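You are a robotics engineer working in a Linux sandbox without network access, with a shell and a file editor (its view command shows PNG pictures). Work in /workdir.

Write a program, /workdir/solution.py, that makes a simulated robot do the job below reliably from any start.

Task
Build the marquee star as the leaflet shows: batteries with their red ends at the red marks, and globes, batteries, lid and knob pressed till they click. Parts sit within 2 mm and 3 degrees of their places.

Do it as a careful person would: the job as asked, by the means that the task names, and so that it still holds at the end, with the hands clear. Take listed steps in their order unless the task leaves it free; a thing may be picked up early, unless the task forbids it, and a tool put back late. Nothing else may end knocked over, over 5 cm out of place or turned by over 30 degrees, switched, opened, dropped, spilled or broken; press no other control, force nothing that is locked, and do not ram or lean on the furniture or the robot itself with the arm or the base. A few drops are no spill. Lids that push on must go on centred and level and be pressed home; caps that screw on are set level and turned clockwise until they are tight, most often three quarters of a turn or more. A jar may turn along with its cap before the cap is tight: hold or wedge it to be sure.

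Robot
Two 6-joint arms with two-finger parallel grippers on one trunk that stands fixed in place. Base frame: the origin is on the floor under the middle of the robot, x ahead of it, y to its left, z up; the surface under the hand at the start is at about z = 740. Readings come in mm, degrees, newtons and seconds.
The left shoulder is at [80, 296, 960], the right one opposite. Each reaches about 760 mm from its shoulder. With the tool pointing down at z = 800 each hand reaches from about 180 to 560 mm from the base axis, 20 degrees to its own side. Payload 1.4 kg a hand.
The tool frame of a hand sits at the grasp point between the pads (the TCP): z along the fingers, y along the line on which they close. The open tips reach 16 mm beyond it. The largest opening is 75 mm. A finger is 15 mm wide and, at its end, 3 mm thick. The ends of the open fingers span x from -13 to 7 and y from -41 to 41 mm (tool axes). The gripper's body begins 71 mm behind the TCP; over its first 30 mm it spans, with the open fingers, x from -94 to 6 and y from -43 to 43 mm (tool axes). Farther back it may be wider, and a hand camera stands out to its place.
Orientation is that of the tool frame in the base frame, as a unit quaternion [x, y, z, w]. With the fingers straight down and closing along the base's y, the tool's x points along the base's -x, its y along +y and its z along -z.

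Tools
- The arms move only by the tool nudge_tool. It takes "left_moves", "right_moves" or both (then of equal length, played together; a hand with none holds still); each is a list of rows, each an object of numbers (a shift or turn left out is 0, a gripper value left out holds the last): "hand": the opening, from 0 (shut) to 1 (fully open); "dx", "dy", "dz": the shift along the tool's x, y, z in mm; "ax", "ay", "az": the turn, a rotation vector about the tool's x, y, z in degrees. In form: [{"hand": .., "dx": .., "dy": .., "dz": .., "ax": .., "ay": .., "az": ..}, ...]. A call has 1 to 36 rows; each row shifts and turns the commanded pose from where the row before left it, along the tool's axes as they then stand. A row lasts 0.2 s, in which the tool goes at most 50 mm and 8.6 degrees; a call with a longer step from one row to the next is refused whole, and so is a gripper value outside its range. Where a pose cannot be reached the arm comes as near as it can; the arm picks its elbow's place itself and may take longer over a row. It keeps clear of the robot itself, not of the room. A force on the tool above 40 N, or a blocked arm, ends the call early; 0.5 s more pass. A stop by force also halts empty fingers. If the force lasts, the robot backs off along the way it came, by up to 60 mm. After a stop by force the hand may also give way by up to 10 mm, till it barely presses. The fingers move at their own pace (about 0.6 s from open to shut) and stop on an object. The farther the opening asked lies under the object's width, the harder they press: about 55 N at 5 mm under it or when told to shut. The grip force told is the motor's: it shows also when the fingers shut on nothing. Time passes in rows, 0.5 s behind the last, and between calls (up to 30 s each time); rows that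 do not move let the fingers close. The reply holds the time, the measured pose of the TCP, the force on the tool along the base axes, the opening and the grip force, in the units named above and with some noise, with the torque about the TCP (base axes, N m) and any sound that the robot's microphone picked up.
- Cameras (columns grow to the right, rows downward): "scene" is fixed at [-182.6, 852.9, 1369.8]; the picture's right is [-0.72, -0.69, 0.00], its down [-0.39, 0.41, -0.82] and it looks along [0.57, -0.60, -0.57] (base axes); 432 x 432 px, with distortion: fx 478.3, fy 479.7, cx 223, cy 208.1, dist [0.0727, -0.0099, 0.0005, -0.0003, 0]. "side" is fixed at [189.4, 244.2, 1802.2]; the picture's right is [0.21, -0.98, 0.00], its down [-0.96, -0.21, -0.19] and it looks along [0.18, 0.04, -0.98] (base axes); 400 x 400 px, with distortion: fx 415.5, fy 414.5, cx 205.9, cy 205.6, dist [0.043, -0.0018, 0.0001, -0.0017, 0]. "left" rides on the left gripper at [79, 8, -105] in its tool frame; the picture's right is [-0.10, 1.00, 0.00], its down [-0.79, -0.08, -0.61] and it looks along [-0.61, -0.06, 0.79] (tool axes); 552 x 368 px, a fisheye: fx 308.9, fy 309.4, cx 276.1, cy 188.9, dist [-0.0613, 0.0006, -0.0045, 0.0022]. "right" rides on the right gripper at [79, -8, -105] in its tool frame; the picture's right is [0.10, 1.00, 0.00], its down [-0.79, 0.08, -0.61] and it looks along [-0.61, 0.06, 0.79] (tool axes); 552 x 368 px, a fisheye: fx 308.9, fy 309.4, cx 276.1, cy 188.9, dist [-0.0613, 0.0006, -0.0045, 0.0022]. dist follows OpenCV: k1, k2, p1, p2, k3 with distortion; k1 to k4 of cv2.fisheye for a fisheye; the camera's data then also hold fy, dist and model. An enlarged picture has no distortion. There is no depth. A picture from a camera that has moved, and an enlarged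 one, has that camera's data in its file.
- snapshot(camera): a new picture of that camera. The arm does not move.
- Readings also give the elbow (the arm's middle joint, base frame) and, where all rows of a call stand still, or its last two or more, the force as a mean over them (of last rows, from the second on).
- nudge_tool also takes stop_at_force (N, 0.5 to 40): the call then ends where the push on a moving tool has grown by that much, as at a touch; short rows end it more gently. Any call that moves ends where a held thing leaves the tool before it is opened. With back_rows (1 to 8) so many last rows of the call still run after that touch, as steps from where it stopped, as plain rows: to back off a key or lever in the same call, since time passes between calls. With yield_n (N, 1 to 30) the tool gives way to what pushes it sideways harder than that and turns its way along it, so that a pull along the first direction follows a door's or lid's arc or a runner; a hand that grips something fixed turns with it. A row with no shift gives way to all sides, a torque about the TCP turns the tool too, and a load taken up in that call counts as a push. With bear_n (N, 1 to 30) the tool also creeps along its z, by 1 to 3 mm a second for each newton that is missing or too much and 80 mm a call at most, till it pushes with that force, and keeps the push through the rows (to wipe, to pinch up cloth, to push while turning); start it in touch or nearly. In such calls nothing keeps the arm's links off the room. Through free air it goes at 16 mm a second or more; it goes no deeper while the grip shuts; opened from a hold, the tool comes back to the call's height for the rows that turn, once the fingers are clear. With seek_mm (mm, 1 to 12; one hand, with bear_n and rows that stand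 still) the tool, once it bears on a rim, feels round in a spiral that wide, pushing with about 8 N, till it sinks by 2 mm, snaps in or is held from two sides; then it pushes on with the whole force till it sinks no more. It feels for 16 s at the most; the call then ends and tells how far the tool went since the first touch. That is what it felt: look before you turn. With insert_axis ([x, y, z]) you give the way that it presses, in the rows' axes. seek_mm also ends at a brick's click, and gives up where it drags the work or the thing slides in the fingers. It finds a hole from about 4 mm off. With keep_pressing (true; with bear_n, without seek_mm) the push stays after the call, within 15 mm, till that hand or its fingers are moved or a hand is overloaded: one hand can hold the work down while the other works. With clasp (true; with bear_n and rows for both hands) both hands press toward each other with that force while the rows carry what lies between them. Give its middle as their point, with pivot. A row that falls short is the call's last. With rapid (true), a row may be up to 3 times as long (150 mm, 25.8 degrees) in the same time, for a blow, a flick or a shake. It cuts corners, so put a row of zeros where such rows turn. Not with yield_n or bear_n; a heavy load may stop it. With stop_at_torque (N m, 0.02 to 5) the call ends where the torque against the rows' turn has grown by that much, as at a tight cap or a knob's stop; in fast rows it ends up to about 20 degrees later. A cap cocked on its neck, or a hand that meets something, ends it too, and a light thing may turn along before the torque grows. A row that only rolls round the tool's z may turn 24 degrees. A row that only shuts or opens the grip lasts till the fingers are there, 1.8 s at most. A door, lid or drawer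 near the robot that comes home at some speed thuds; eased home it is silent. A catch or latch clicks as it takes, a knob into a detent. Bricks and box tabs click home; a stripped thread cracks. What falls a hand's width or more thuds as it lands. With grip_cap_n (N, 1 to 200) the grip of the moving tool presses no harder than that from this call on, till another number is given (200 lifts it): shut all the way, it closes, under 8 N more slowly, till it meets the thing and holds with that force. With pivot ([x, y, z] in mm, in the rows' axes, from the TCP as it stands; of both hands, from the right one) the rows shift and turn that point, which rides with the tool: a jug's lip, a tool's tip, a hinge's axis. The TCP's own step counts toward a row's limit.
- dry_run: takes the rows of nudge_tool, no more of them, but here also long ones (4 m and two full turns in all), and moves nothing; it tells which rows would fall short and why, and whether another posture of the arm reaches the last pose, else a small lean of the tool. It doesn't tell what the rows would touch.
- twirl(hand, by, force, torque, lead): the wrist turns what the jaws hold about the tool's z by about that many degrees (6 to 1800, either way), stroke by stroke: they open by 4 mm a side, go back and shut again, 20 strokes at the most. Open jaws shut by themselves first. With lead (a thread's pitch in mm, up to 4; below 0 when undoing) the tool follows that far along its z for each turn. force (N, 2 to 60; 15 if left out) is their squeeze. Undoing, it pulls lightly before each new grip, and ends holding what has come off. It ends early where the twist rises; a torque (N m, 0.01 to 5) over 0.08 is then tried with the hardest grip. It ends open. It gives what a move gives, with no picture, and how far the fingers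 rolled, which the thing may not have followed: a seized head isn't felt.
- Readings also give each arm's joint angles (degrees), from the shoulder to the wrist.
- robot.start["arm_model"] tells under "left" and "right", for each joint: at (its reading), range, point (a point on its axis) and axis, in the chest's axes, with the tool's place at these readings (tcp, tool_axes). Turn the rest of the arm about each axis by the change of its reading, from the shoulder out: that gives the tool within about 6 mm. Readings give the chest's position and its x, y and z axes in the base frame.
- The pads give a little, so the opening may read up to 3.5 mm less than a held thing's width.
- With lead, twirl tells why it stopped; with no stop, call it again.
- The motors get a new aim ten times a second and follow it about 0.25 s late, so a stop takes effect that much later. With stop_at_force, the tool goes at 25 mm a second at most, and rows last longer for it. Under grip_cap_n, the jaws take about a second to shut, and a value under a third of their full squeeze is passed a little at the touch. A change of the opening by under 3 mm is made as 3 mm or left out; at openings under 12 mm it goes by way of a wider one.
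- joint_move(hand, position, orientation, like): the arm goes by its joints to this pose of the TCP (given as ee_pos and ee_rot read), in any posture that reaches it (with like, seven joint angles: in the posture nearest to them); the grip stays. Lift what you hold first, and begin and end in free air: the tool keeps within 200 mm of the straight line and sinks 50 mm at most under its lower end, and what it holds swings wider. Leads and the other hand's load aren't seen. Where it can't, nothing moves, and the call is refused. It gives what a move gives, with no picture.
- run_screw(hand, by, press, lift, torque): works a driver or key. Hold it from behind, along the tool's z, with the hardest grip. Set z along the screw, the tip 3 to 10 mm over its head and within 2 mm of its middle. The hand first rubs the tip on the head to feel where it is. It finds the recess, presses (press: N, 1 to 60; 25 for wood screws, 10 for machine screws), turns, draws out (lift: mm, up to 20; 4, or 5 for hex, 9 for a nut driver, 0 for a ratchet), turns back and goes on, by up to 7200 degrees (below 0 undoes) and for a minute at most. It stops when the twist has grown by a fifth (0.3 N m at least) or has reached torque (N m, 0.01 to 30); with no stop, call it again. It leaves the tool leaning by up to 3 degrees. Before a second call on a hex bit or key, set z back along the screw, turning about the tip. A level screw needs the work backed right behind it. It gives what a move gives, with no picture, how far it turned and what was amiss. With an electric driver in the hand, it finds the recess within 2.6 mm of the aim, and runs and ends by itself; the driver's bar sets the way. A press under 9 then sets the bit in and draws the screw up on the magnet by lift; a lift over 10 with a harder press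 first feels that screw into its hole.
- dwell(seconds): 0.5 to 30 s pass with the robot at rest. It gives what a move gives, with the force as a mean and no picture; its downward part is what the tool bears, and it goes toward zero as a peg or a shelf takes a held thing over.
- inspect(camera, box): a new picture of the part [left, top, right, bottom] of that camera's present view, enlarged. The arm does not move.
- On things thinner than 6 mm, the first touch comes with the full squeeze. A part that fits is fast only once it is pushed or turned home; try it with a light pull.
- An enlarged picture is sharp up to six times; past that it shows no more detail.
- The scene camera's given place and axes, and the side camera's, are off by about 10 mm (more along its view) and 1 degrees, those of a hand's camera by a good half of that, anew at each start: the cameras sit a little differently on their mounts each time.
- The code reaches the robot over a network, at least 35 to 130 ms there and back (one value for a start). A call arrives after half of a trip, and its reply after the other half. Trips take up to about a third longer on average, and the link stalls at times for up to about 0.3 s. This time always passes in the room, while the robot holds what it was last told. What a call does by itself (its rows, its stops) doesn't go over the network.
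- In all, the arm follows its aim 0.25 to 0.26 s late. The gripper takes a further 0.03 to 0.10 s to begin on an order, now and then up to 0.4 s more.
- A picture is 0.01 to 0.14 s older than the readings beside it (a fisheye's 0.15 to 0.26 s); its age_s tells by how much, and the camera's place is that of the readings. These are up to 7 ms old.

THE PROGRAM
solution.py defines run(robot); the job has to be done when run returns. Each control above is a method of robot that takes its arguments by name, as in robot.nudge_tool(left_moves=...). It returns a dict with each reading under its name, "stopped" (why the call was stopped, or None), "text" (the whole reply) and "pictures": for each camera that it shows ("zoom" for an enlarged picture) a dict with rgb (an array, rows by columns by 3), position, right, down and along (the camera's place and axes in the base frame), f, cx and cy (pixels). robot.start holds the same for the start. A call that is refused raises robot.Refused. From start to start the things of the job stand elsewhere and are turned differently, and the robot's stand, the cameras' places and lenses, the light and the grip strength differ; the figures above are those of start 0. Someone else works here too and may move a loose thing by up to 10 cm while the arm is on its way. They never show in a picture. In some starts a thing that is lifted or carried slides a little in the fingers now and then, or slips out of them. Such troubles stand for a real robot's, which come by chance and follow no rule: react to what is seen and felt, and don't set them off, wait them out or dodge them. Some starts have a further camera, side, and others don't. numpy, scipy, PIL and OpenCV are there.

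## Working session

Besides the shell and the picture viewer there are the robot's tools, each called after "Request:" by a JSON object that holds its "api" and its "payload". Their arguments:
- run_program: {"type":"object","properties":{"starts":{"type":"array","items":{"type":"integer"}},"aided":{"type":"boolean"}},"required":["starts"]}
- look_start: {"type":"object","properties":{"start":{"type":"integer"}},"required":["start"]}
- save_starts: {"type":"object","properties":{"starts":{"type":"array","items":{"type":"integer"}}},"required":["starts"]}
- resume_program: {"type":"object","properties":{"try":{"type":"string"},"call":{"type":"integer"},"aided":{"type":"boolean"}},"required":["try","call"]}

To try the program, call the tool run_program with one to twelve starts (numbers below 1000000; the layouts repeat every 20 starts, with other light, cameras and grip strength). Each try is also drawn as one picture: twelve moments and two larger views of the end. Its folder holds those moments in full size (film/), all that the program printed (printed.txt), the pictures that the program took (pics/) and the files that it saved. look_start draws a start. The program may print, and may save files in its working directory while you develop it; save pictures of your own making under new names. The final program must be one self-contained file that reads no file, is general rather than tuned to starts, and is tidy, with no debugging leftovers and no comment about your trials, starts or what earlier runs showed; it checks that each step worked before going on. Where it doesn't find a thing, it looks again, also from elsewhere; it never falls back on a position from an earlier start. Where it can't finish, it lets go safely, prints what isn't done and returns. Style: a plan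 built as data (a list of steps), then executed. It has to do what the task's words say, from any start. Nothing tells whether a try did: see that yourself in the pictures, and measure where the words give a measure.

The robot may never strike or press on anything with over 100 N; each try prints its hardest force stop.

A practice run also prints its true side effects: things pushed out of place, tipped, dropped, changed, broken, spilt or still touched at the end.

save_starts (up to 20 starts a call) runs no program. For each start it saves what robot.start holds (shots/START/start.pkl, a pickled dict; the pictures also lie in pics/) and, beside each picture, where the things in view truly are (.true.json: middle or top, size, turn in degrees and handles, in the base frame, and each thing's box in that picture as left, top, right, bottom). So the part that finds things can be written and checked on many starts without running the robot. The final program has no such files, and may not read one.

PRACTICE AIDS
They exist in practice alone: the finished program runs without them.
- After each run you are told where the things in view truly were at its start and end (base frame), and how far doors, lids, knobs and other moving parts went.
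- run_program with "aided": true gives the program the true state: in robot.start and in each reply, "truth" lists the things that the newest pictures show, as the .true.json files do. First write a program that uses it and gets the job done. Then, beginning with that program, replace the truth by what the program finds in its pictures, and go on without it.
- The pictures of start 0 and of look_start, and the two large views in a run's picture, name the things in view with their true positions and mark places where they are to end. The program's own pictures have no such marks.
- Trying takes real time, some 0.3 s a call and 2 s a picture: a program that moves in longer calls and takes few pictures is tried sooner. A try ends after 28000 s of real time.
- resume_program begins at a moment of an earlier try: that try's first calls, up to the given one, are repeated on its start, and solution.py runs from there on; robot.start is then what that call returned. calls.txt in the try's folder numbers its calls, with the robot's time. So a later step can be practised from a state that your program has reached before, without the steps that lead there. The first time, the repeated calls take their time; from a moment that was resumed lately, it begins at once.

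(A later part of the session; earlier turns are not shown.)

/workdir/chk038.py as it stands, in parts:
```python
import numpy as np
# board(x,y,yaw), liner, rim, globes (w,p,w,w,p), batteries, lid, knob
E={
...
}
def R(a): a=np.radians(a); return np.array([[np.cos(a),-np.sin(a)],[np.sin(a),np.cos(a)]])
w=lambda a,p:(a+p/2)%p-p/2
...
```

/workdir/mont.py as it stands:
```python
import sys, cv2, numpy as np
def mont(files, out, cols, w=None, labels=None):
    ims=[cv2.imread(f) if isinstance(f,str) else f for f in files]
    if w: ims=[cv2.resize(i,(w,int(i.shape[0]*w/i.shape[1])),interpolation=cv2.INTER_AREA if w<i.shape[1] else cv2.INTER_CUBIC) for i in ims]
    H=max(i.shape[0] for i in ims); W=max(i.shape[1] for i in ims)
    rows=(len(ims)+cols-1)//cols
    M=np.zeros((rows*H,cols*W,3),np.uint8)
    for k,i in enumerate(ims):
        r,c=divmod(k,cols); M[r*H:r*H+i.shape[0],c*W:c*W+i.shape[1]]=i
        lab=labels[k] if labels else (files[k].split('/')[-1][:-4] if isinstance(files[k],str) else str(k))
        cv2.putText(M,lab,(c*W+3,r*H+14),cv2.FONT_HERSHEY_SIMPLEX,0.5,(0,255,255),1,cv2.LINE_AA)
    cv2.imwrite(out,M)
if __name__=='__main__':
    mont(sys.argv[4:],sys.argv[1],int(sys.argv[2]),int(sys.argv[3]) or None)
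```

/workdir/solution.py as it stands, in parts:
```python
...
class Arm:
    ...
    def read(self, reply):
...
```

Request:
{"api": "run_program", "payload": {"starts": [600,601,602,603,604,605,606,607,608,609,610,611]}}

```text
start 600: the program ran to its end; ended at 1018 s after 419 calls; force stops 0; side effects: none; picture: runs/042_start600/film.png
truly, at the start (base frame, mm): star backboard middle [445.0, 291.0, 751.0], turned -96.0 degrees; glitter liner middle [444.0, 578.0, 775.0], turned -83.0 degrees; star rim middle [444.0, 578.0, 759.0], turned -83.0 degrees; white globe middle [502.0, 122.0, 758.0], turned 145.0 degrees; pink globe middle [514.0, 41.0, 758.0], turned -167.0 degrees; white globe middle [557.0, -65.0, 758.0], turned -52.0 degrees; white globe middle [472.0, 51.0, 761.0], turned -89.0 degrees; pink globe middle [454.0, -2.0, 758.0], turned 62.0 degrees; battery middle [333.0, 72.0, 760.0], turned -89.0 degrees; battery middle [377.0, 73.0, 760.0], turned -89.0 degrees; battery middle [421.0, 74.0, 760.0], turned -89.0 degrees; battery lid middle [356.0, -42.0, 755.0], turned -89.0 degrees; dimmer knob middle [408.0, -34.0, 754.0], turned -69.0 degrees; globe tray middle [433.0, 15.0, 749.0], turned -89.0 degrees; folded teal t-shirt middle [630.0, -354.0, 771.0], turned -89.0 degrees; folded teal t-shirt middle [640.0, -350.0, 750.0], turned -91.0 degrees
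truly, at the end (base frame, mm): star backboard middle [445.0, 290.0, 751.0], turned -96.0 degrees; glitter liner middle [473.0, 279.0, 760.0], turned -168.0 degrees; star rim middle [464.0, 294.0, 758.0], turned 48.0 degrees; white globe middle [424.0, 260.0, 769.0], turned 77.0 degrees; pink globe middle [493.0, 337.0, 769.0], turned 103.0 degrees; white globe middle [431.0, 324.0, 769.0], turned -164.0 degrees; white globe middle [525.0, 282.0, 769.0], turned -44.0 degrees; pink globe middle [483.0, 235.0, 769.0], turned 141.0 degrees; battery middle [328.0, 316.0, 754.0], turned -95.0 degrees; battery middle [346.0, 314.0, 754.0], turned -95.0 degrees; battery middle [364.0, 312.0, 754.0], turned -95.0 degrees; battery lid middle [346.0, 314.0, 765.0], turned 84.0 degrees; dimmer knob middle [340.0, 254.0, 759.0], turned 76.0 degrees; star tray middle [439.0, 577.0, 753.0], turned -83.0 degrees
done: glitter liner over the sockets
done: rim round the liner
done: white globe at the top
done: pink globe on the left
done: pink globe on the right
done: white globe at the lower left
done: white globe at the lower right
done: middle battery
done: upper battery
done: lower battery
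done: battery lid
done: dimmer knob

start 601: the program ran to its end; ended at 1025 s after 402 calls; force stops 0; side effects: none; picture: runs/042_start601/film.png
truly, at the start (base frame, mm): star backboard middle [324.0, 160.0, 751.0], turned -97.0 degrees; glitter liner middle [326.0, 454.0, 778.0], turned -90.0 degrees; star rim middle [309.0, 460.0, 759.0], turned 54.0 degrees; white globe middle [469.0, -4.0, 752.0], turned -16.0 degrees; pink globe middle [423.0, -192.0, 761.0], turned -98.0 degrees; white globe middle [426.0, -255.0, 758.0], turned 151.0 degrees; white globe middle [411.0, -135.0, 758.0], turned -60.0 degrees; pink globe middle [363.0, -219.0, 761.0], turned -98.0 degrees; battery middle [239.0, -106.0, 760.0], turned -98.0 degrees; battery middle [282.0, -112.0, 760.0], turned -98.0 degrees; battery middle [326.0, -118.0, 760.0], turned -98.0 degrees; battery lid middle [244.0, -188.0, 755.0], turned -111.0 degrees; dimmer knob middle [261.0, -261.0, 754.0], turned 8.0 degrees; globe tray middle [328.0, -179.0, 749.0], turned -98.0 degrees; marquee leaflet middle [644.0, 127.0, 873.0], turned -87.0 degrees; star tray middle [334.0, 451.0, 753.0], turned -78.0 degrees
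truly, at the end (base frame, mm): star backboard middle [340.0, 158.0, 751.0], turned -97.0 degrees; glitter liner middle [357.0, 151.0, 760.0], turned 119.0 degrees; star rim middle [368.0, 145.0, 758.0], turned -169.0 degrees; white globe middle [419.0, 148.0, 769.0], turned -26.0 degrees; pink globe middle [376.0, 102.0, 769.0], turned -110.0 degrees; white globe middle [318.0, 129.0, 769.0], turned -39.0 degrees; white globe middle [326.0, 192.0, 769.0], turned 93.0 degrees; pink globe middle [389.0, 204.0, 769.0], turned -64.0 degrees; battery middle [241.0, 185.0, 754.0], turned -96.0 degrees; battery middle [259.0, 183.0, 754.0], turned -97.0 degrees; battery middle [223.0, 187.0, 754.0], turned -97.0 degrees; battery lid middle [241.0, 185.0, 765.0], turned -97.0 degrees; dimmer knob middle [234.0, 126.0, 759.0], turned 1.0 degrees; star tray middle [334.0, 451.0, 753.0], turned -78.0 degrees; folded teal t-shirt middle [530.0, -505.0, 771.0], turned -89.0 degrees; folded teal t-shirt middle [540.0, -501.0, 750.0], turned -91.0 degrees
done: glitter liner over the sockets
done: rim round the liner
done: white globe at the top
done: pink globe on the left
done: pink globe on the right
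done: white globe at the lower left
done: white globe at the lower right
done: middle battery
done: upper battery
done: lower battery
done: battery lid
done: dimmer knob

start 602: the program ran to its end; ended at 1292 s after 485 calls; force stops 0; side effects: none; picture: runs/042_start602/film.png
truly, at the start (base frame, mm): star backboard middle [458.0, 93.0, 751.0], turned -94.0 degrees; glitter liner middle [430.0, 366.0, 775.0], turned -97.0 degrees; star rim middle [431.0, 366.0, 759.0], turned -97.0 degrees; white globe middle [502.0, -97.0, 758.0], turned 119.0 degrees; pink globe middle [509.0, -123.0, 758.0], turned -59.0 degrees; white globe middle [566.0, -335.0, 752.0], turned -103.0 degrees; white globe middle [485.0, -145.0, 761.0], turned -86.0 degrees; pink globe middle [489.0, -215.0, 761.0], turned -86.0 degrees; battery middle [345.0, -129.0, 760.0], turned -86.0 degrees; battery middle [389.0, -126.0, 760.0], turned -86.0 degrees; battery middle [433.0, -123.0, 760.0], turned -86.0 degrees; battery lid middle [359.0, -221.0, 755.0], turned -50.0 degrees; dimmer knob middle [427.0, -216.0, 754.0], turned 171.0 degrees; globe tray middle [447.0, -183.0, 749.0], turned -86.0 degrees; star tray middle [426.0, 366.0, 753.0], turned -97.0 degrees; marquee leaflet middle [747.0, 80.0, 873.0], turned -84.0 degrees
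truly, at the end (base frame, mm): star backboard middle [459.0, 93.0, 751.0], turned -94.0 degrees; glitter liner middle [486.0, 82.0, 760.0], turned -166.0 degrees; star rim middle [487.0, 82.0, 758.0], turned -166.0 degrees; white globe middle [439.0, 63.0, 769.0], turned 98.0 degrees; pink globe middle [498.0, 39.0, 769.0], turned 75.0 degrees; white globe middle [443.0, 126.0, 769.0], turned 105.0 degrees; white globe middle [538.0, 88.0, 769.0], turned 60.0 degrees; pink globe middle [505.0, 141.0, 769.0], turned -23.0 degrees; battery middle [359.0, 114.0, 754.0], turned -95.0 degrees; battery middle [377.0, 113.0, 754.0], turned -94.0 degrees; battery middle [341.0, 115.0, 754.0], turned -93.0 degrees; battery lid middle [359.0, 114.0, 765.0], turned 86.0 degrees; dimmer knob middle [355.0, 54.0, 759.0], turned 75.0 degrees; star tray middle [426.0, 366.0, 753.0], turned -97.0 degrees; globe tray middle [447.0, -183.0, 749.0], turned -86.0 degrees
done: glitter liner over the sockets
done: rim round the liner
done: white globe at the top
done: pink globe on the left
pink globe on the right: the pink globe is not where it was
done: white globe at the lower left
done: pink globe on the right
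done: white globe at the lower right
done: middle battery
done: upper battery
done: lower battery
done: battery lid
done: dimmer knob

start 603: the program ran to its end; ended at 1277 s after 499 calls; force stops 0; side effects: none; picture: runs/042_start603/film.png
truly, at the start (base frame, mm): star backboard middle [468.0, 95.0, 751.0], turned -90.0 degrees; glitter liner middle [477.0, 374.0, 781.0], turned -77.0 degrees; star rim middle [489.0, 380.0, 759.0], turned -124.0 degrees; white globe middle [608.0, -108.0, 758.0], turned 151.0 degrees; pink globe middle [589.0, -163.0, 758.0], turned 88.0 degrees; white globe middle [565.0, -358.0, 753.0], turned -13.0 degrees; white globe middle [553.0, -105.0, 758.0], turned 138.0 degrees; pink globe middle [528.0, -205.0, 758.0], turned -132.0 degrees; battery middle [396.0, -135.0, 760.0], turned -90.0 degrees; battery middle [440.0, -135.0, 760.0], turned -90.0 degrees; battery middle [484.0, -135.0, 760.0], turned -90.0 degrees; battery lid middle [404.0, -233.0, 755.0], turned 14.0 degrees; dimmer knob middle [472.0, -222.0, 754.0], turned 98.0 degrees; globe tray middle [495.0, -195.0, 749.0], turned -90.0 degrees; star tray middle [474.0, 374.0, 753.0], turned -82.0 degrees
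truly, at the end (base frame, mm): star backboard middle [469.0, 96.0, 751.0], turned -91.0 degrees; glitter liner middle [497.0, 87.0, 760.0], turned -163.0 degrees; star rim middle [497.0, 86.0, 758.0], turned -163.0 degrees; white globe middle [450.0, 64.0, 769.0], turned 32.0 degrees; pink globe middle [510.0, 44.0, 769.0], turned 110.0 degrees; white globe middle [548.0, 94.0, 769.0], turned -47.0 degrees; white globe middle [451.0, 128.0, 769.0], turned 175.0 degrees; pink globe middle [512.0, 146.0, 769.0], turned 49.0 degrees; battery middle [349.0, 111.0, 754.0], turned -90.0 degrees; battery middle [385.0, 111.0, 754.0], turned -90.0 degrees; battery middle [367.0, 111.0, 754.0], turned -91.0 degrees; battery lid middle [368.0, 111.0, 765.0], turned 90.0 degrees; dimmer knob middle [367.0, 51.0, 759.0], turned 57.0 degrees; star tray middle [474.0, 374.0, 753.0], turned -82.0 degrees
done: glitter liner over the sockets
done: rim round the liner
done: white globe at the top
done: pink globe on the left
done: pink globe on the right
done: white globe at the lower left
done: white globe at the lower right
done: middle battery
done: upper battery
done: lower battery
done: battery lid
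done: dimmer knob

start 604: the program ran to its end; ended at 952 s after 394 calls; force stops 0; side effects: none; picture: runs/042_start604/film.png
truly, at the start (base frame, mm): star backboard middle [446.0, 241.0, 751.0], turned -90.0 degrees; glitter liner middle [435.0, 532.0, 775.0], turned -101.0 degrees; star rim middle [436.0, 532.0, 759.0], turned -101.0 degrees; white globe middle [492.0, 0.0, 758.0], turned -103.0 degrees; pink globe middle [547.0, -9.0, 758.0], turned -163.0 degrees; white globe middle [535.0, -162.0, 758.0], turned 102.0 degrees; white globe middle [471.0, -38.0, 761.0], turned -88.0 degrees; pink globe middle [473.0, -108.0, 761.0], turned -88.0 degrees; battery middle [331.0, -17.0, 760.0], turned -88.0 degrees; battery middle [375.0, -15.0, 760.0], turned -88.0 degrees; battery middle [419.0, -14.0, 760.0], turned -88.0 degrees; battery lid middle [356.0, -131.0, 755.0], turned -88.0 degrees; dimmer knob middle [450.0, -151.0, 754.0], turned -88.0 degrees; globe tray middle [432.0, -74.0, 749.0], turned -88.0 degrees; marquee leaflet middle [737.0, 242.0, 873.0], turned -94.0 degrees; star tray middle [431.0, 533.0, 753.0], turned -101.0 degrees
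truly, at the end (base frame, mm): star backboard middle [446.0, 241.0, 751.0], turned -90.0 degrees; glitter liner middle [464.0, 246.0, 760.0], turned 54.0 degrees; star rim middle [475.0, 231.0, 758.0], turned -162.0 degrees; white globe middle [428.0, 272.0, 769.0], turned -8.0 degrees; pink globe middle [489.0, 189.0, 769.0], turned 135.0 degrees; white globe middle [429.0, 209.0, 769.0], turned -74.0 degrees; white globe middle [526.0, 241.0, 769.0], turned -143.0 degrees; pink globe middle [489.0, 292.0, 769.0], turned -62.0 degrees; battery middle [363.0, 254.0, 755.0], turned -89.0 degrees; battery middle [345.0, 254.0, 755.0], turned -89.0 degrees; battery middle [327.0, 254.0, 754.0], turned -90.0 degrees; battery lid middle [345.0, 254.0, 765.0], turned -90.0 degrees; dimmer knob middle [345.0, 194.0, 759.0], turned -29.0 degrees; star tray middle [431.0, 533.0, 753.0], turned -101.0 degrees
done: glitter liner over the sockets
done: rim round the liner
done: white globe at the top
done: pink globe on the left
done: pink globe on the right
done: white globe at the lower left
done: white globe at the lower right
done: middle battery
done: upper battery
done: lower battery
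done: battery lid
done: dimmer knob

start 605: the program ran to its end; ended at 1147 s after 445 calls; force stops 0; side effects: none; picture: runs/042_start605/film.png
truly, at the start (base frame, mm): star backboard middle [353.0, 127.0, 751.0], turned -89.0 degrees; glitter liner middle [380.0, 448.0, 775.0], turned -87.0 degrees; star rim middle [381.0, 448.0, 759.0], turned -87.0 degrees; white globe middle [482.0, -61.0, 759.0], turned -147.0 degrees; pink globe middle [561.0, -174.0, 752.0], turned 2.0 degrees; white globe middle [512.0, -393.0, 752.0], turned 83.0 degrees; white globe middle [404.0, -137.0, 758.0], turned -161.0 degrees; pink globe middle [446.0, -203.0, 758.0], turned 99.0 degrees; battery middle [296.0, -85.0, 760.0], turned -90.0 degrees; battery middle [340.0, -85.0, 760.0], turned -90.0 degrees; battery middle [384.0, -85.0, 760.0], turned -90.0 degrees; battery lid middle [317.0, -200.0, 755.0], turned -90.0 degrees; dimmer knob middle [381.0, -243.0, 754.0], turned -116.0 degrees; globe tray middle [395.0, -145.0, 749.0], turned -90.0 degrees
truly, at the end (base frame, mm): star backboard middle [352.0, 126.0, 751.0], turned -88.0 degrees; glitter liner middle [388.0, 127.0, 760.0], turned -89.0 degrees; star rim middle [381.0, 136.0, 758.0], turned -16.0 degrees; white globe middle [334.0, 157.0, 769.0], turned -13.0 degrees; pink globe middle [396.0, 76.0, 769.0], turned 92.0 degrees; white globe middle [335.0, 94.0, 769.0], turned 148.0 degrees; white globe middle [432.0, 128.0, 769.0], turned -116.0 degrees; pink globe middle [393.0, 179.0, 769.0], turned -2.0 degrees; battery middle [251.0, 137.0, 754.0], turned -88.0 degrees; battery middle [269.0, 137.0, 754.0], turned -88.0 degrees; battery middle [233.0, 136.0,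 754.0], turned -88.0 degrees; battery lid middle [251.0, 137.0, 765.0], turned -88.0 degrees; dimmer knob middle [253.0, 77.0, 759.0], turned -119.0 degrees; star tray middle [376.0, 447.0, 753.0], turned -87.0 degrees; folded teal t-shirt middle [581.0, -507.0, 771.0], turned -88.0 degrees
done: glitter liner over the sockets
done: rim round the liner
done: white globe at the top
done: pink globe on the left
done: pink globe on the right
done: white globe at the lower left
done: white globe at the lower right
done: middle battery
done: upper battery
done: lower battery
done: battery lid
done: dimmer knob

start 606: the program ran to its end; ended at 1291 s after 470 calls; force stops 0; side effects: none; picture: runs/042_start606/film.png
truly, at the start (base frame, mm): star backboard middle [511.0, 83.0, 751.0], turned -85.0 degrees; glitter liner middle [450.0, 387.0, 781.0], turned -72.0 degrees; star rim middle [437.0, 365.0, 759.0], turned 71.0 degrees; white globe middle [561.0, -114.0, 761.0], turned -79.0 degrees; pink globe middle [545.0, -189.0, 758.0], turned 29.0 degrees; white globe middle [616.0, -233.0, 759.0], turned -134.0 degrees; white globe middle [514.0, -135.0, 758.0], turned 57.0 degrees; pink globe middle [495.0, -291.0, 758.0], turned 141.0 degrees; battery middle [373.0, -160.0, 760.0], turned -79.0 degrees; battery middle [416.0, -152.0, 760.0], turned -79.0 degrees; battery middle [459.0, -143.0, 760.0], turned -79.0 degrees; battery lid middle [406.0, -263.0, 755.0], turned 87.0 degrees; dimmer knob middle [465.0, -239.0, 754.0], turned -115.0 degrees; globe tray middle [481.0, -200.0, 749.0], turned -79.0 degrees; star tray middle [461.0, 377.0, 753.0], turned -91.0 degrees
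truly, at the end (base frame, mm): star backboard middle [511.0, 83.0, 751.0], turned -85.0 degrees; glitter liner middle [540.0, 77.0, 760.0], turned -157.0 degrees; star rim middle [527.0, 92.0, 758.0], turned 59.0 degrees; white globe middle [490.0, 113.0, 769.0], turned -26.0 degrees; pink globe middle [558.0, 36.0, 769.0], turned -155.0 degrees; white globe middle [496.0, 50.0, 769.0], turned 32.0 degrees; white globe middle [590.0, 91.0, 769.0], turned 136.0 degrees; pink globe middle [548.0, 138.0, 769.0], turned 116.0 degrees; battery middle [426.0, 89.0, 754.0], turned -83.0 degrees; battery middle [391.0, 86.0, 754.0], turned -84.0 degrees; battery middle [408.0, 88.0, 754.0], turned -84.0 degrees; battery lid middle [409.0, 88.0, 765.0], turned 96.0 degrees; dimmer knob middle [414.0, 28.0, 759.0], turned -157.0 degrees; star tray middle [461.0, 377.0, 753.0], turned -91.0 degrees
done: glitter liner over the sockets
done: rim round the liner
done: white globe at the top
pink globe on the left: the pink globe is not where it was
done: pink globe on the right
done: pink globe on the left
done: white globe at the lower left
done: white globe at the lower right
done: middle battery
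done: upper battery
done: lower battery
done: battery lid
done: dimmer knob

start 607: the program ran to its end; ended at 961 s after 405 calls; force stops 0; side effects: none; picture: runs/042_start607/film.png
truly, at the start (base frame, mm): star backboard middle [454.0, 292.0, 751.0], turned -80.0 degrees; glitter liner middle [438.0, 594.0, 781.0], turned -83.0 degrees; star rim middle [395.0, 580.0, 759.0], turned 169.0 degrees; white globe middle [529.0, 69.0, 758.0], turned -58.0 degrees; pink globe middle [576.0, 26.0, 758.0], turned -6.0 degrees; white globe middle [573.0, -76.0, 758.0], turned 15.0 degrees; white globe middle [488.0, 124.0, 758.0], turned -34.0 degrees; pink globe middle [469.0, -16.0, 758.0], turned -34.0 degrees; battery middle [360.0, 76.0, 760.0], turned -91.0 degrees; battery middle [404.0, 75.0, 760.0], turned -91.0 degrees; battery middle [448.0, 74.0, 760.0], turned -91.0 degrees; battery lid middle [379.0, -40.0, 755.0], turned -91.0 degrees; dimmer knob middle [433.0, -78.0, 754.0], turned -45.0 degrees; globe tray middle [458.0, 14.0, 749.0], turned -91.0 degrees; folded teal t-shirt middle [630.0, -354.0, 771.0], turned -89.0 degrees; folded teal t-shirt middle [640.0, -350.0, 750.0], turned -91.0 degrees
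truly, at the end (base frame, mm): star backboard middle [454.0, 292.0, 751.0], turned -80.0 degrees; glitter liner middle [488.0, 298.0, 760.0], turned -80.0 degrees; star rim middle [469.0, 301.0, 758.0], turned 64.0 degrees; white globe middle [532.0, 306.0, 769.0], turned 52.0 degrees; pink globe middle [504.0, 249.0, 769.0], turned -140.0 degrees; white globe middle [441.0, 258.0, 769.0], turned 151.0 degrees; white globe middle [431.0, 321.0, 769.0], turned -175.0 degrees; pink globe middle [487.0, 350.0, 769.0], turned -150.0 degrees; battery middle [351.0, 289.0, 754.0], turned -80.0 degrees; battery middle [369.0, 292.0, 754.0], turned -80.0 degrees; battery middle [334.0, 286.0, 754.0], turned -80.0 degrees; battery lid middle [352.0, 289.0, 765.0], turned -80.0 degrees; dimmer knob middle [362.0, 230.0, 759.0], turned -52.0 degrees; star tray middle [416.0, 596.0, 753.0], turned -91.0 degrees
done: glitter liner over the sockets
done: rim round the liner
done: white globe at the top
done: pink globe on the left
done: pink globe on the right
done: white globe at the lower left
done: white globe at the lower right
done: middle battery
done: upper battery
done: lower battery
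done: battery lid
done: dimmer knob

start 608: the program ran to its end; ended at 954 s after 409 calls; force stops 0; side effects: none; picture: runs/042_start608/film.png
truly, at the start (base frame, mm): star backboard middle [498.0, 290.0, 751.0], turned -90.0 degrees; glitter liner middle [462.0, 555.0, 775.0], turned -91.0 degrees; star rim middle [462.0, 555.0, 759.0], turned -91.0 degrees; white globe middle [607.0, 36.0, 758.0], turned 83.0 degrees; pink globe middle [579.0, -3.0, 761.0], turned -95.0 degrees; white globe middle [543.0, -76.0, 758.0], turned -154.0 degrees; white globe middle [531.0, 21.0, 758.0], turned 154.0 degrees; pink globe middle [488.0, -24.0, 758.0], turned -104.0 degrees; battery middle [391.0, 75.0, 760.0], turned -95.0 degrees; battery middle [435.0, 71.0, 760.0], turned -95.0 degrees; battery middle [479.0, 67.0, 760.0], turned -95.0 degrees; battery lid middle [402.0, -42.0, 755.0], turned -95.0 degrees; dimmer knob middle [470.0, -68.0, 754.0], turned -95.0 degrees; globe tray middle [484.0, 6.0, 749.0], turned -95.0 degrees; star tray middle [457.0, 555.0, 753.0], turned -91.0 degrees
truly, at the end (base frame, mm): star backboard middle [497.0, 290.0, 751.0], turned -90.0 degrees; glitter liner middle [526.0, 281.0, 760.0], turned -162.0 degrees; star rim middle [533.0, 290.0, 758.0], turned -90.0 degrees; white globe middle [479.0, 259.0, 769.0], turned 92.0 degrees; pink globe middle [539.0, 342.0, 769.0], turned -94.0 degrees; white globe middle [576.0, 291.0, 769.0], turned 140.0 degrees; white globe middle [479.0, 322.0, 769.0], turned -157.0 degrees; pink globe middle [539.0, 239.0, 769.0], turned 144.0 degrees; battery middle [395.0, 304.0, 754.0], turned -90.0 degrees; battery middle [413.0, 304.0, 754.0],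 turned -90.0 degrees; battery middle [377.0, 304.0, 754.0], turned -90.0 degrees; battery lid middle [395.0, 304.0, 765.0], turned -90.0 degrees; dimmer knob middle [395.0, 244.0, 759.0], turned -112.0 degrees; star tray middle [457.0, 555.0, 753.0], turned -91.0 degrees
done: glitter liner over the sockets
done: rim round the liner
done: white globe at the top
done: pink globe on the left
done: pink globe on the right
done: white globe at the lower left
done: white globe at the lower right
done: middle battery
done: upper battery
done: lower battery
done: battery lid
done: dimmer knob

start 609: the program ran to its end; ended at 1026 s after 409 calls; force stops 0; side effects: none; picture: runs/042_start609/film.png
truly, at the start (base frame, mm): star backboard middle [367.0, 160.0, 751.0], turned -95.0 degrees; glitter liner middle [387.0, 444.0, 775.0], turned -81.0 degrees; star rim middle [388.0, 444.0, 759.0], turned -81.0 degrees; white globe middle [463.0, -26.0, 758.0], turned -92.0 degrees; pink globe middle [482.0, -98.0, 758.0], turned 84.0 degrees; white globe middle [464.0, -182.0, 758.0], turned -29.0 degrees; white globe middle [438.0, -98.0, 761.0], turned -89.0 degrees; pink globe middle [434.0, -225.0, 758.0], turned -7.0 degrees; battery middle [299.0, -75.0, 760.0], turned -89.0 degrees; battery middle [343.0, -75.0, 760.0], turned -89.0 degrees; battery middle [387.0, -74.0, 760.0], turned -89.0 degrees; battery lid middle [313.0, -166.0, 755.0], turned -54.0 degrees; dimmer knob middle [394.0, -131.0, 754.0], turned 86.0 degrees; folded teal t-shirt middle [580.0, -504.0, 771.0], turned -89.0 degrees; folded teal t-shirt middle [590.0, -500.0, 750.0], turned -91.0 degrees; globe tray middle [398.0, -134.0, 749.0], turned -89.0 degrees
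truly, at the end (base frame, mm): star backboard middle [368.0, 159.0, 751.0], turned -95.0 degrees; glitter liner middle [403.0, 157.0, 760.0], turned -95.0 degrees; star rim middle [386.0, 164.0, 758.0], turned 49.0 degrees; white globe middle [347.0, 129.0, 769.0], turned -103.0 degrees; pink globe middle [406.0, 105.0, 769.0], turned -61.0 degrees; white globe middle [352.0, 192.0, 769.0], turned -68.0 degrees; white globe middle [447.0, 153.0, 769.0], turned -134.0 degrees; pink globe middle [414.0, 207.0, 769.0], turned -129.0 degrees; battery middle [268.0, 181.0, 754.0], turned -94.0 degrees; battery middle [286.0, 180.0, 754.0], turned -94.0 degrees; battery middle [250.0, 183.0, 754.0], turned -94.0 degrees; battery lid middle [268.0, 181.0, 765.0], turned 85.0 degrees; dimmer knob middle [263.0, 121.0, 759.0], turned 23.0 degrees; star tray middle [383.0, 443.0, 753.0], turned -81.0 degrees; folded teal t-shirt middle [580.0, -504.0, 771.0], turned -89.0 degrees; folded teal t-shirt middle [590.0, -500.0, 750.0], turned -91.0 degrees
done: glitter liner over the sockets
done: rim round the liner
done: white globe at the top
done: pink globe on the left
done: pink globe on the right
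done: white globe at the lower left
done: white globe at the lower right
done: middle battery
done: upper battery
done: lower battery
done: battery lid
done: dimmer knob

start 610: the program ran to its end; ended at 1047 s after 414 calls; force stops 0; side effects: none; picture: runs/042_start610/film.png
truly, at the start (base frame, mm): star backboard middle [421.0, 180.0, 751.0], turned -93.0 degrees; glitter liner middle [390.0, 450.0, 781.0], turned -80.0 degrees; star rim middle [368.0, 474.0, 759.0], turned 14.0 degrees; white globe middle [498.0, -8.0, 758.0], turned 79.0 degrees; pink globe middle [486.0, -108.0, 761.0], turned -94.0 degrees; white globe middle [459.0, -187.0, 758.0], turned -91.0 degrees; white globe middle [447.0, -36.0, 758.0], turned 141.0 degrees; pink globe middle [445.0, -110.0, 758.0], turned 89.0 degrees; battery middle [296.0, -36.0, 760.0], turned -94.0 degrees; battery middle [340.0, -38.0, 760.0], turned -94.0 degrees; battery middle [384.0, -41.0, 760.0], turned -94.0 degrees; battery lid middle [310.0, -152.0, 755.0], turned -94.0 degrees; dimmer knob middle [389.0, -126.0, 754.0], turned 87.0 degrees; globe tray middle [391.0, -102.0, 749.0], turned -94.0 degrees
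truly, at the end (base frame, mm): star backboard middle [421.0, 180.0, 751.0], turned -93.0 degrees; glitter liner middle [456.0, 179.0, 760.0], turned -93.0 degrees; star rim middle [438.0, 173.0, 758.0], turned 123.0 degrees; white globe middle [402.0, 149.0, 769.0], turned -110.0 degrees; pink globe middle [466.0, 229.0, 769.0], turned -60.0 degrees; white globe middle [501.0, 176.0, 769.0], turned -160.0 degrees; white globe middle [405.0, 213.0, 769.0], turned 97.0 degrees; pink globe middle [461.0, 127.0, 769.0], turned -43.0 degrees; battery middle [321.0, 199.0, 754.0], turned -93.0 degrees; battery middle [339.0, 198.0, 754.0], turned -93.0 degrees; battery middle [303.0, 200.0, 754.0], turned -93.0 degrees; battery lid middle [321.0, 199.0, 765.0], turned -93.0 degrees; dimmer knob middle [318.0, 139.0, 759.0], turned 153.0 degrees; star tray middle [385.0, 448.0, 753.0], turned -87.0 degrees; folded teal t-shirt middle [580.0, -454.0, 771.0], turned -89.0 degrees; folded teal t-shirt middle [590.0, -450.0, 750.0], turned -91.0 degrees
done: glitter liner over the sockets
done: rim round the liner
done: white globe at the top
done: pink globe on the left
done: pink globe on the right
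done: white globe at the lower left
done: white globe at the lower right
done: middle battery
done: upper battery
done: lower battery
done: battery lid
done: dimmer knob

start 611: the program ran to its end; ended at 1138 s after 444 calls; force stops 0; side effects: none; picture: runs/042_start611/film.png
truly, at the start (base frame, mm): star backboard middle [420.0, 49.0, 751.0], turned -98.0 degrees; glitter liner middle [439.0, 369.0, 781.0], turned -103.0 degrees; star rim middle [410.0, 365.0, 759.0], turned 80.0 degrees; white globe middle [542.0, -136.0, 758.0], turned -139.0 degrees; pink globe middle [530.0, -226.0, 761.0], turned -90.0 degrees; white globe middle [595.0, -309.0, 752.0], turned -30.0 degrees; white globe middle [481.0, -160.0, 758.0], turned 139.0 degrees; pink globe middle [494.0, -286.0, 758.0], turned -133.0 degrees; battery middle [336.0, -165.0, 760.0], turned -90.0 degrees; battery middle [380.0, -165.0, 760.0], turned -90.0 degrees; battery middle [424.0, -165.0, 760.0], turned -90.0 degrees; battery lid middle [359.0, -294.0, 755.0], turned -102.0 degrees; dimmer knob middle [432.0, -322.0, 754.0], turned -109.0 degrees; globe tray middle [435.0, -225.0, 749.0], turned -90.0 degrees; star tray middle [435.0, 372.0, 753.0], turned -103.0 degrees
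truly, at the end (base frame, mm): star backboard middle [420.0, 49.0, 751.0], turned -98.0 degrees; glitter liner middle [447.0, 37.0, 760.0], turned -169.0 degrees; star rim middle [436.0, 41.0, 758.0], turned 119.0 degrees; white globe middle [499.0, 39.0, 769.0], turned -117.0 degrees; pink globe middle [468.0, 94.0, 769.0], turned -61.0 degrees; white globe middle [398.0, 20.0, 769.0], turned -14.0 degrees; white globe middle [406.0, 83.0, 769.0], turned 176.0 degrees; pink globe middle [455.0, -7.0, 769.0], turned -178.0 degrees; battery middle [303.0, 79.0, 754.0], turned -98.0 degrees; battery middle [321.0, 76.0, 754.0], turned -97.0 degrees; battery middle [339.0, 74.0, 754.0], turned -98.0 degrees; battery lid middle [321.0, 76.0, 765.0], turned -98.0 degrees; dimmer knob middle [313.0, 17.0, 759.0], turned -114.0 degrees; star tray middle [435.0, 372.0, 753.0], turned -103.0 degrees; globe tray middle [435.0, -225.0, 749.0], turned -90.0 degrees; folded teal t-shirt middle [630.0, -555.0, 771.0], turned -89.0 degrees
done: glitter liner over the sockets
done: rim round the liner
done: white globe at the top
done: pink globe on the left
done: pink globe on the right
done: white globe at the lower left
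done: white globe at the lower right
done: middle battery
done: upper battery
done: lower battery
done: battery lid
done: dimmer knob
```

```bash
cd /workdir && python3 - <<'E'
s=open('chk038.py').read()
tail=s[s.index('def R(a)'):]
E='''E={
600:((445,290,-96),(473,279,-168),(464,294,48),[(424,260),(493,337),(431,324),(525,282),(483,235)],[(328,316,-95),(346,314,-95),(364,312,-95)],(346,314,84),(340,254)),
601:((340,158,-97),(357,151,119),(368,145,-169),[(419,148),(376,102),(318,129),(326,192),(389,204)],[(241,185,-96),(259,183,-97),(223,187,-97)],(241,185,-97),(234,126)),
602:((459,93,-94),(486,82,-166),(487,82,-166),[(439,63),(498,39),(443,126),(538,88),(505,141)],[(359,114,-95),(377,113,-94),(341,115,-93)],(359,114,86),(355,54)),
603:((469,96,-91),(497,87,-163),(497,86,-163),[(450,64),(510,44),(548,94),(451,128),(512,146)],[(349,111,-90),(385,111,-90),(367,111,-91)],(368,111,90),(367,51)),
604:((446,241,-90),(464,246,54),(475,231,-162),[(428,272),(489,189),(429,209),(526,241),(489,292)],[(363,254,-89),(345,254,-89),(327,254,-90)],(345,254,-90),(345,194)),
605:((352,126,-88),(388,127,-89),(381,136,-16),[(334,157),(396,76),(335,94),(432,128),(393,179)],[(251,137,-88),(269,137,-88),(233,136,-88)],(251,137,-88),(253,77)),
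606:((511,83,-85),(540,77,-157),(527,92,59),[(490,113),(558,36),(496,50),(590,91),(548,138)],[(426,89,-83),(391,86,-84),(408,88,-84)],(409,88,96),(414,28)),
607:((454,292,-80),(488,298,-80),(469,301,64),[(532,306),(504,249),(441,258),(431,321),(487,350)],[(351,289,-80),(369,292,-80),(334,286,-80)],(352,289,-80),(362,230)),
608:((497,290,-90),(526,281,-162),(533,290,-90),[(479,259),(539,342),(576,291),(479,322),(539,239)],[(395,304,-90),(413,304,-90),(377,304,-90)],(395,304,-90),(395,244)),
609:((368,159,-95),(403,157,-95),(386,164,49),[(347,129),(406,105),(352,192),(447,153),(414,207)],[(268,181,-94),(286,180,-94),(250,183,-94)],(268,181,85),(263,121)),
610:((421,180,-93),(456,179,-93),(438,173,123),[(402,149),(466,229),(501,176),(405,213),(461,127)],[(321,199,-93),(339,198,-93),(303,200,-93)],(321,199,-93),(318,139)),
611:((420,49,-98),(447,37,-169),(436,41,119),[(499,39),(468,94),(398,20),(406,83),(455,-7)],[(303,79,-98),(321,76,-97),(339,74,-98)],(321,76,-98),(313,17)),
}
'''
open('chk042.py','w').write('import numpy as np\n'+E+tail)
E
python3 chk042.py; cat bm.py; python3 bm.py 042; cmp solution.py final_v3.py && echo same
```

```text
600 liner 0.7 mm 0 deg rim 0.6 mm 0 deg pink at [19, 162] r 53.9 54.7 bat [(-13, -145), (-13, -127), (-13, -109)] [1, 1, 1] lid [ -13. -127.] 0.0 knob [  47. -127.]
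601 liner 0.7 mm 0 deg rim 0.5 mm 0 deg pink at [18, 161] r 53.9 54.3 bat [(-14, -145), (-15, -127), (-15, -109)] [1, 0, 0] lid [ -15. -127.] 0.0 knob [  45. -127.]
602 liner 0.9 mm 0 deg rim 0.5 mm 0 deg pink at [18, 162] r 53.5 54.1 bat [(-14, -145), (-14, -127), (-14, -109)] [-1, 0, 1] lid [ -14. -127.] 0.0 knob [  46. -127.]
603 liner 0.9 mm 0 deg rim 0.6 mm 0 deg pink at [18, 162] r 53.6 54.2 bat [(-13, -145), (-14, -127), (-14, -109)] [1, 1, 0] lid [ -14. -126.] 1.0 knob [  46. -126.]
604 liner 0.5 mm 0 deg rim 0.4 mm 0 deg pink at [18, 162] r 53.5 54.3 bat [(-13, -145), (-13, -127), (-13, -109)] [1, 1, 0] lid [ -13. -127.] 0.0 knob [  47. -127.]
605 liner 0.5 mm -1 deg rim 0.6 mm 0 deg pink at [18, 162] r 53.4 54.3 bat [(-14, -145), (-15, -127), (-14, -109)] [0, 0, 0] lid [ -15. -127.] 0.0 knob [  45. -127.]
606 liner 0.2 mm 0 deg rim 1.3 mm 0 deg pink at [19, 163] r 53.7 54.1 bat [(-13, -145), (-14, -128), (-13, -110)] [2, 1, 1] lid [ -13. -127.] 1.0 knob [  47. -127.]
607 liner 0.6 mm 0 deg rim 0.9 mm 0 deg pink at [18, 161] r 53.8 54.3 bat [(-15, -145), (-15, -127), (-14, -109)] [0, 0, 0] lid [ -14. -126.] 0.0 knob [  45. -127.]
608 liner 0.9 mm 0 deg rim 0.7 mm 0 deg pink at [18, 162] r 53.6 54.2 bat [(-13, -145), (-13, -127), (-13, -109)] [0, 0, 0] lid [ -13. -127.] 0.0 knob [  47. -127.]
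609 liner 0.7 mm 0 deg rim 0.5 mm 0 deg pink at [19, 162] r 53.7 54.1 bat [(-13, -145), (-13, -127), (-13, -109)] [1, 1, 1] lid [ -13. -127.] 0.0 knob [  47. -127.]
610 liner 0.9 mm 0 deg rim 0.5 mm 0 deg pink at [18, 162] r 53.7 54.2 bat [(-14, -145), (-14, -127), (-14, -109)] [0, 0, 0] lid [ -14. -127.] 0.0 knob [  46. -127.]
611 liner 0.5 mm 1 deg rim 0.3 mm 1 deg pink at [19, 163] r 53.3 54.2 bat [(-13, -145), (-13, -127), (-13, -109)] [0, 1, 0] lid [ -13. -127.] 0.0 knob [  47. -127.]
import glob,cv2,numpy as np,sys
from mont import mont
fs=[];lab=[]
for d in sorted(glob.glob(f'runs/{sys.argv[1]}_start*')):
    P=sorted(glob.glob(d+'/pics/*_zoom.png'))
    best=[]
    for p in P[-26:]:
        i=cv2.imread(p).astype(float); b,g,r=i[...,0],i[...,1],i[...,2]
        m=((r>4*g+10)&(r>4*b+10)&(r>60)).astype(np.uint8)
        best.append((m.sum(),p))
    p=max(best)[1]; fs.append(p); lab.append(d[-3:]+' '+p[-12:-9])
mont(fs,'v/a.png',4,320,lab)
same
```

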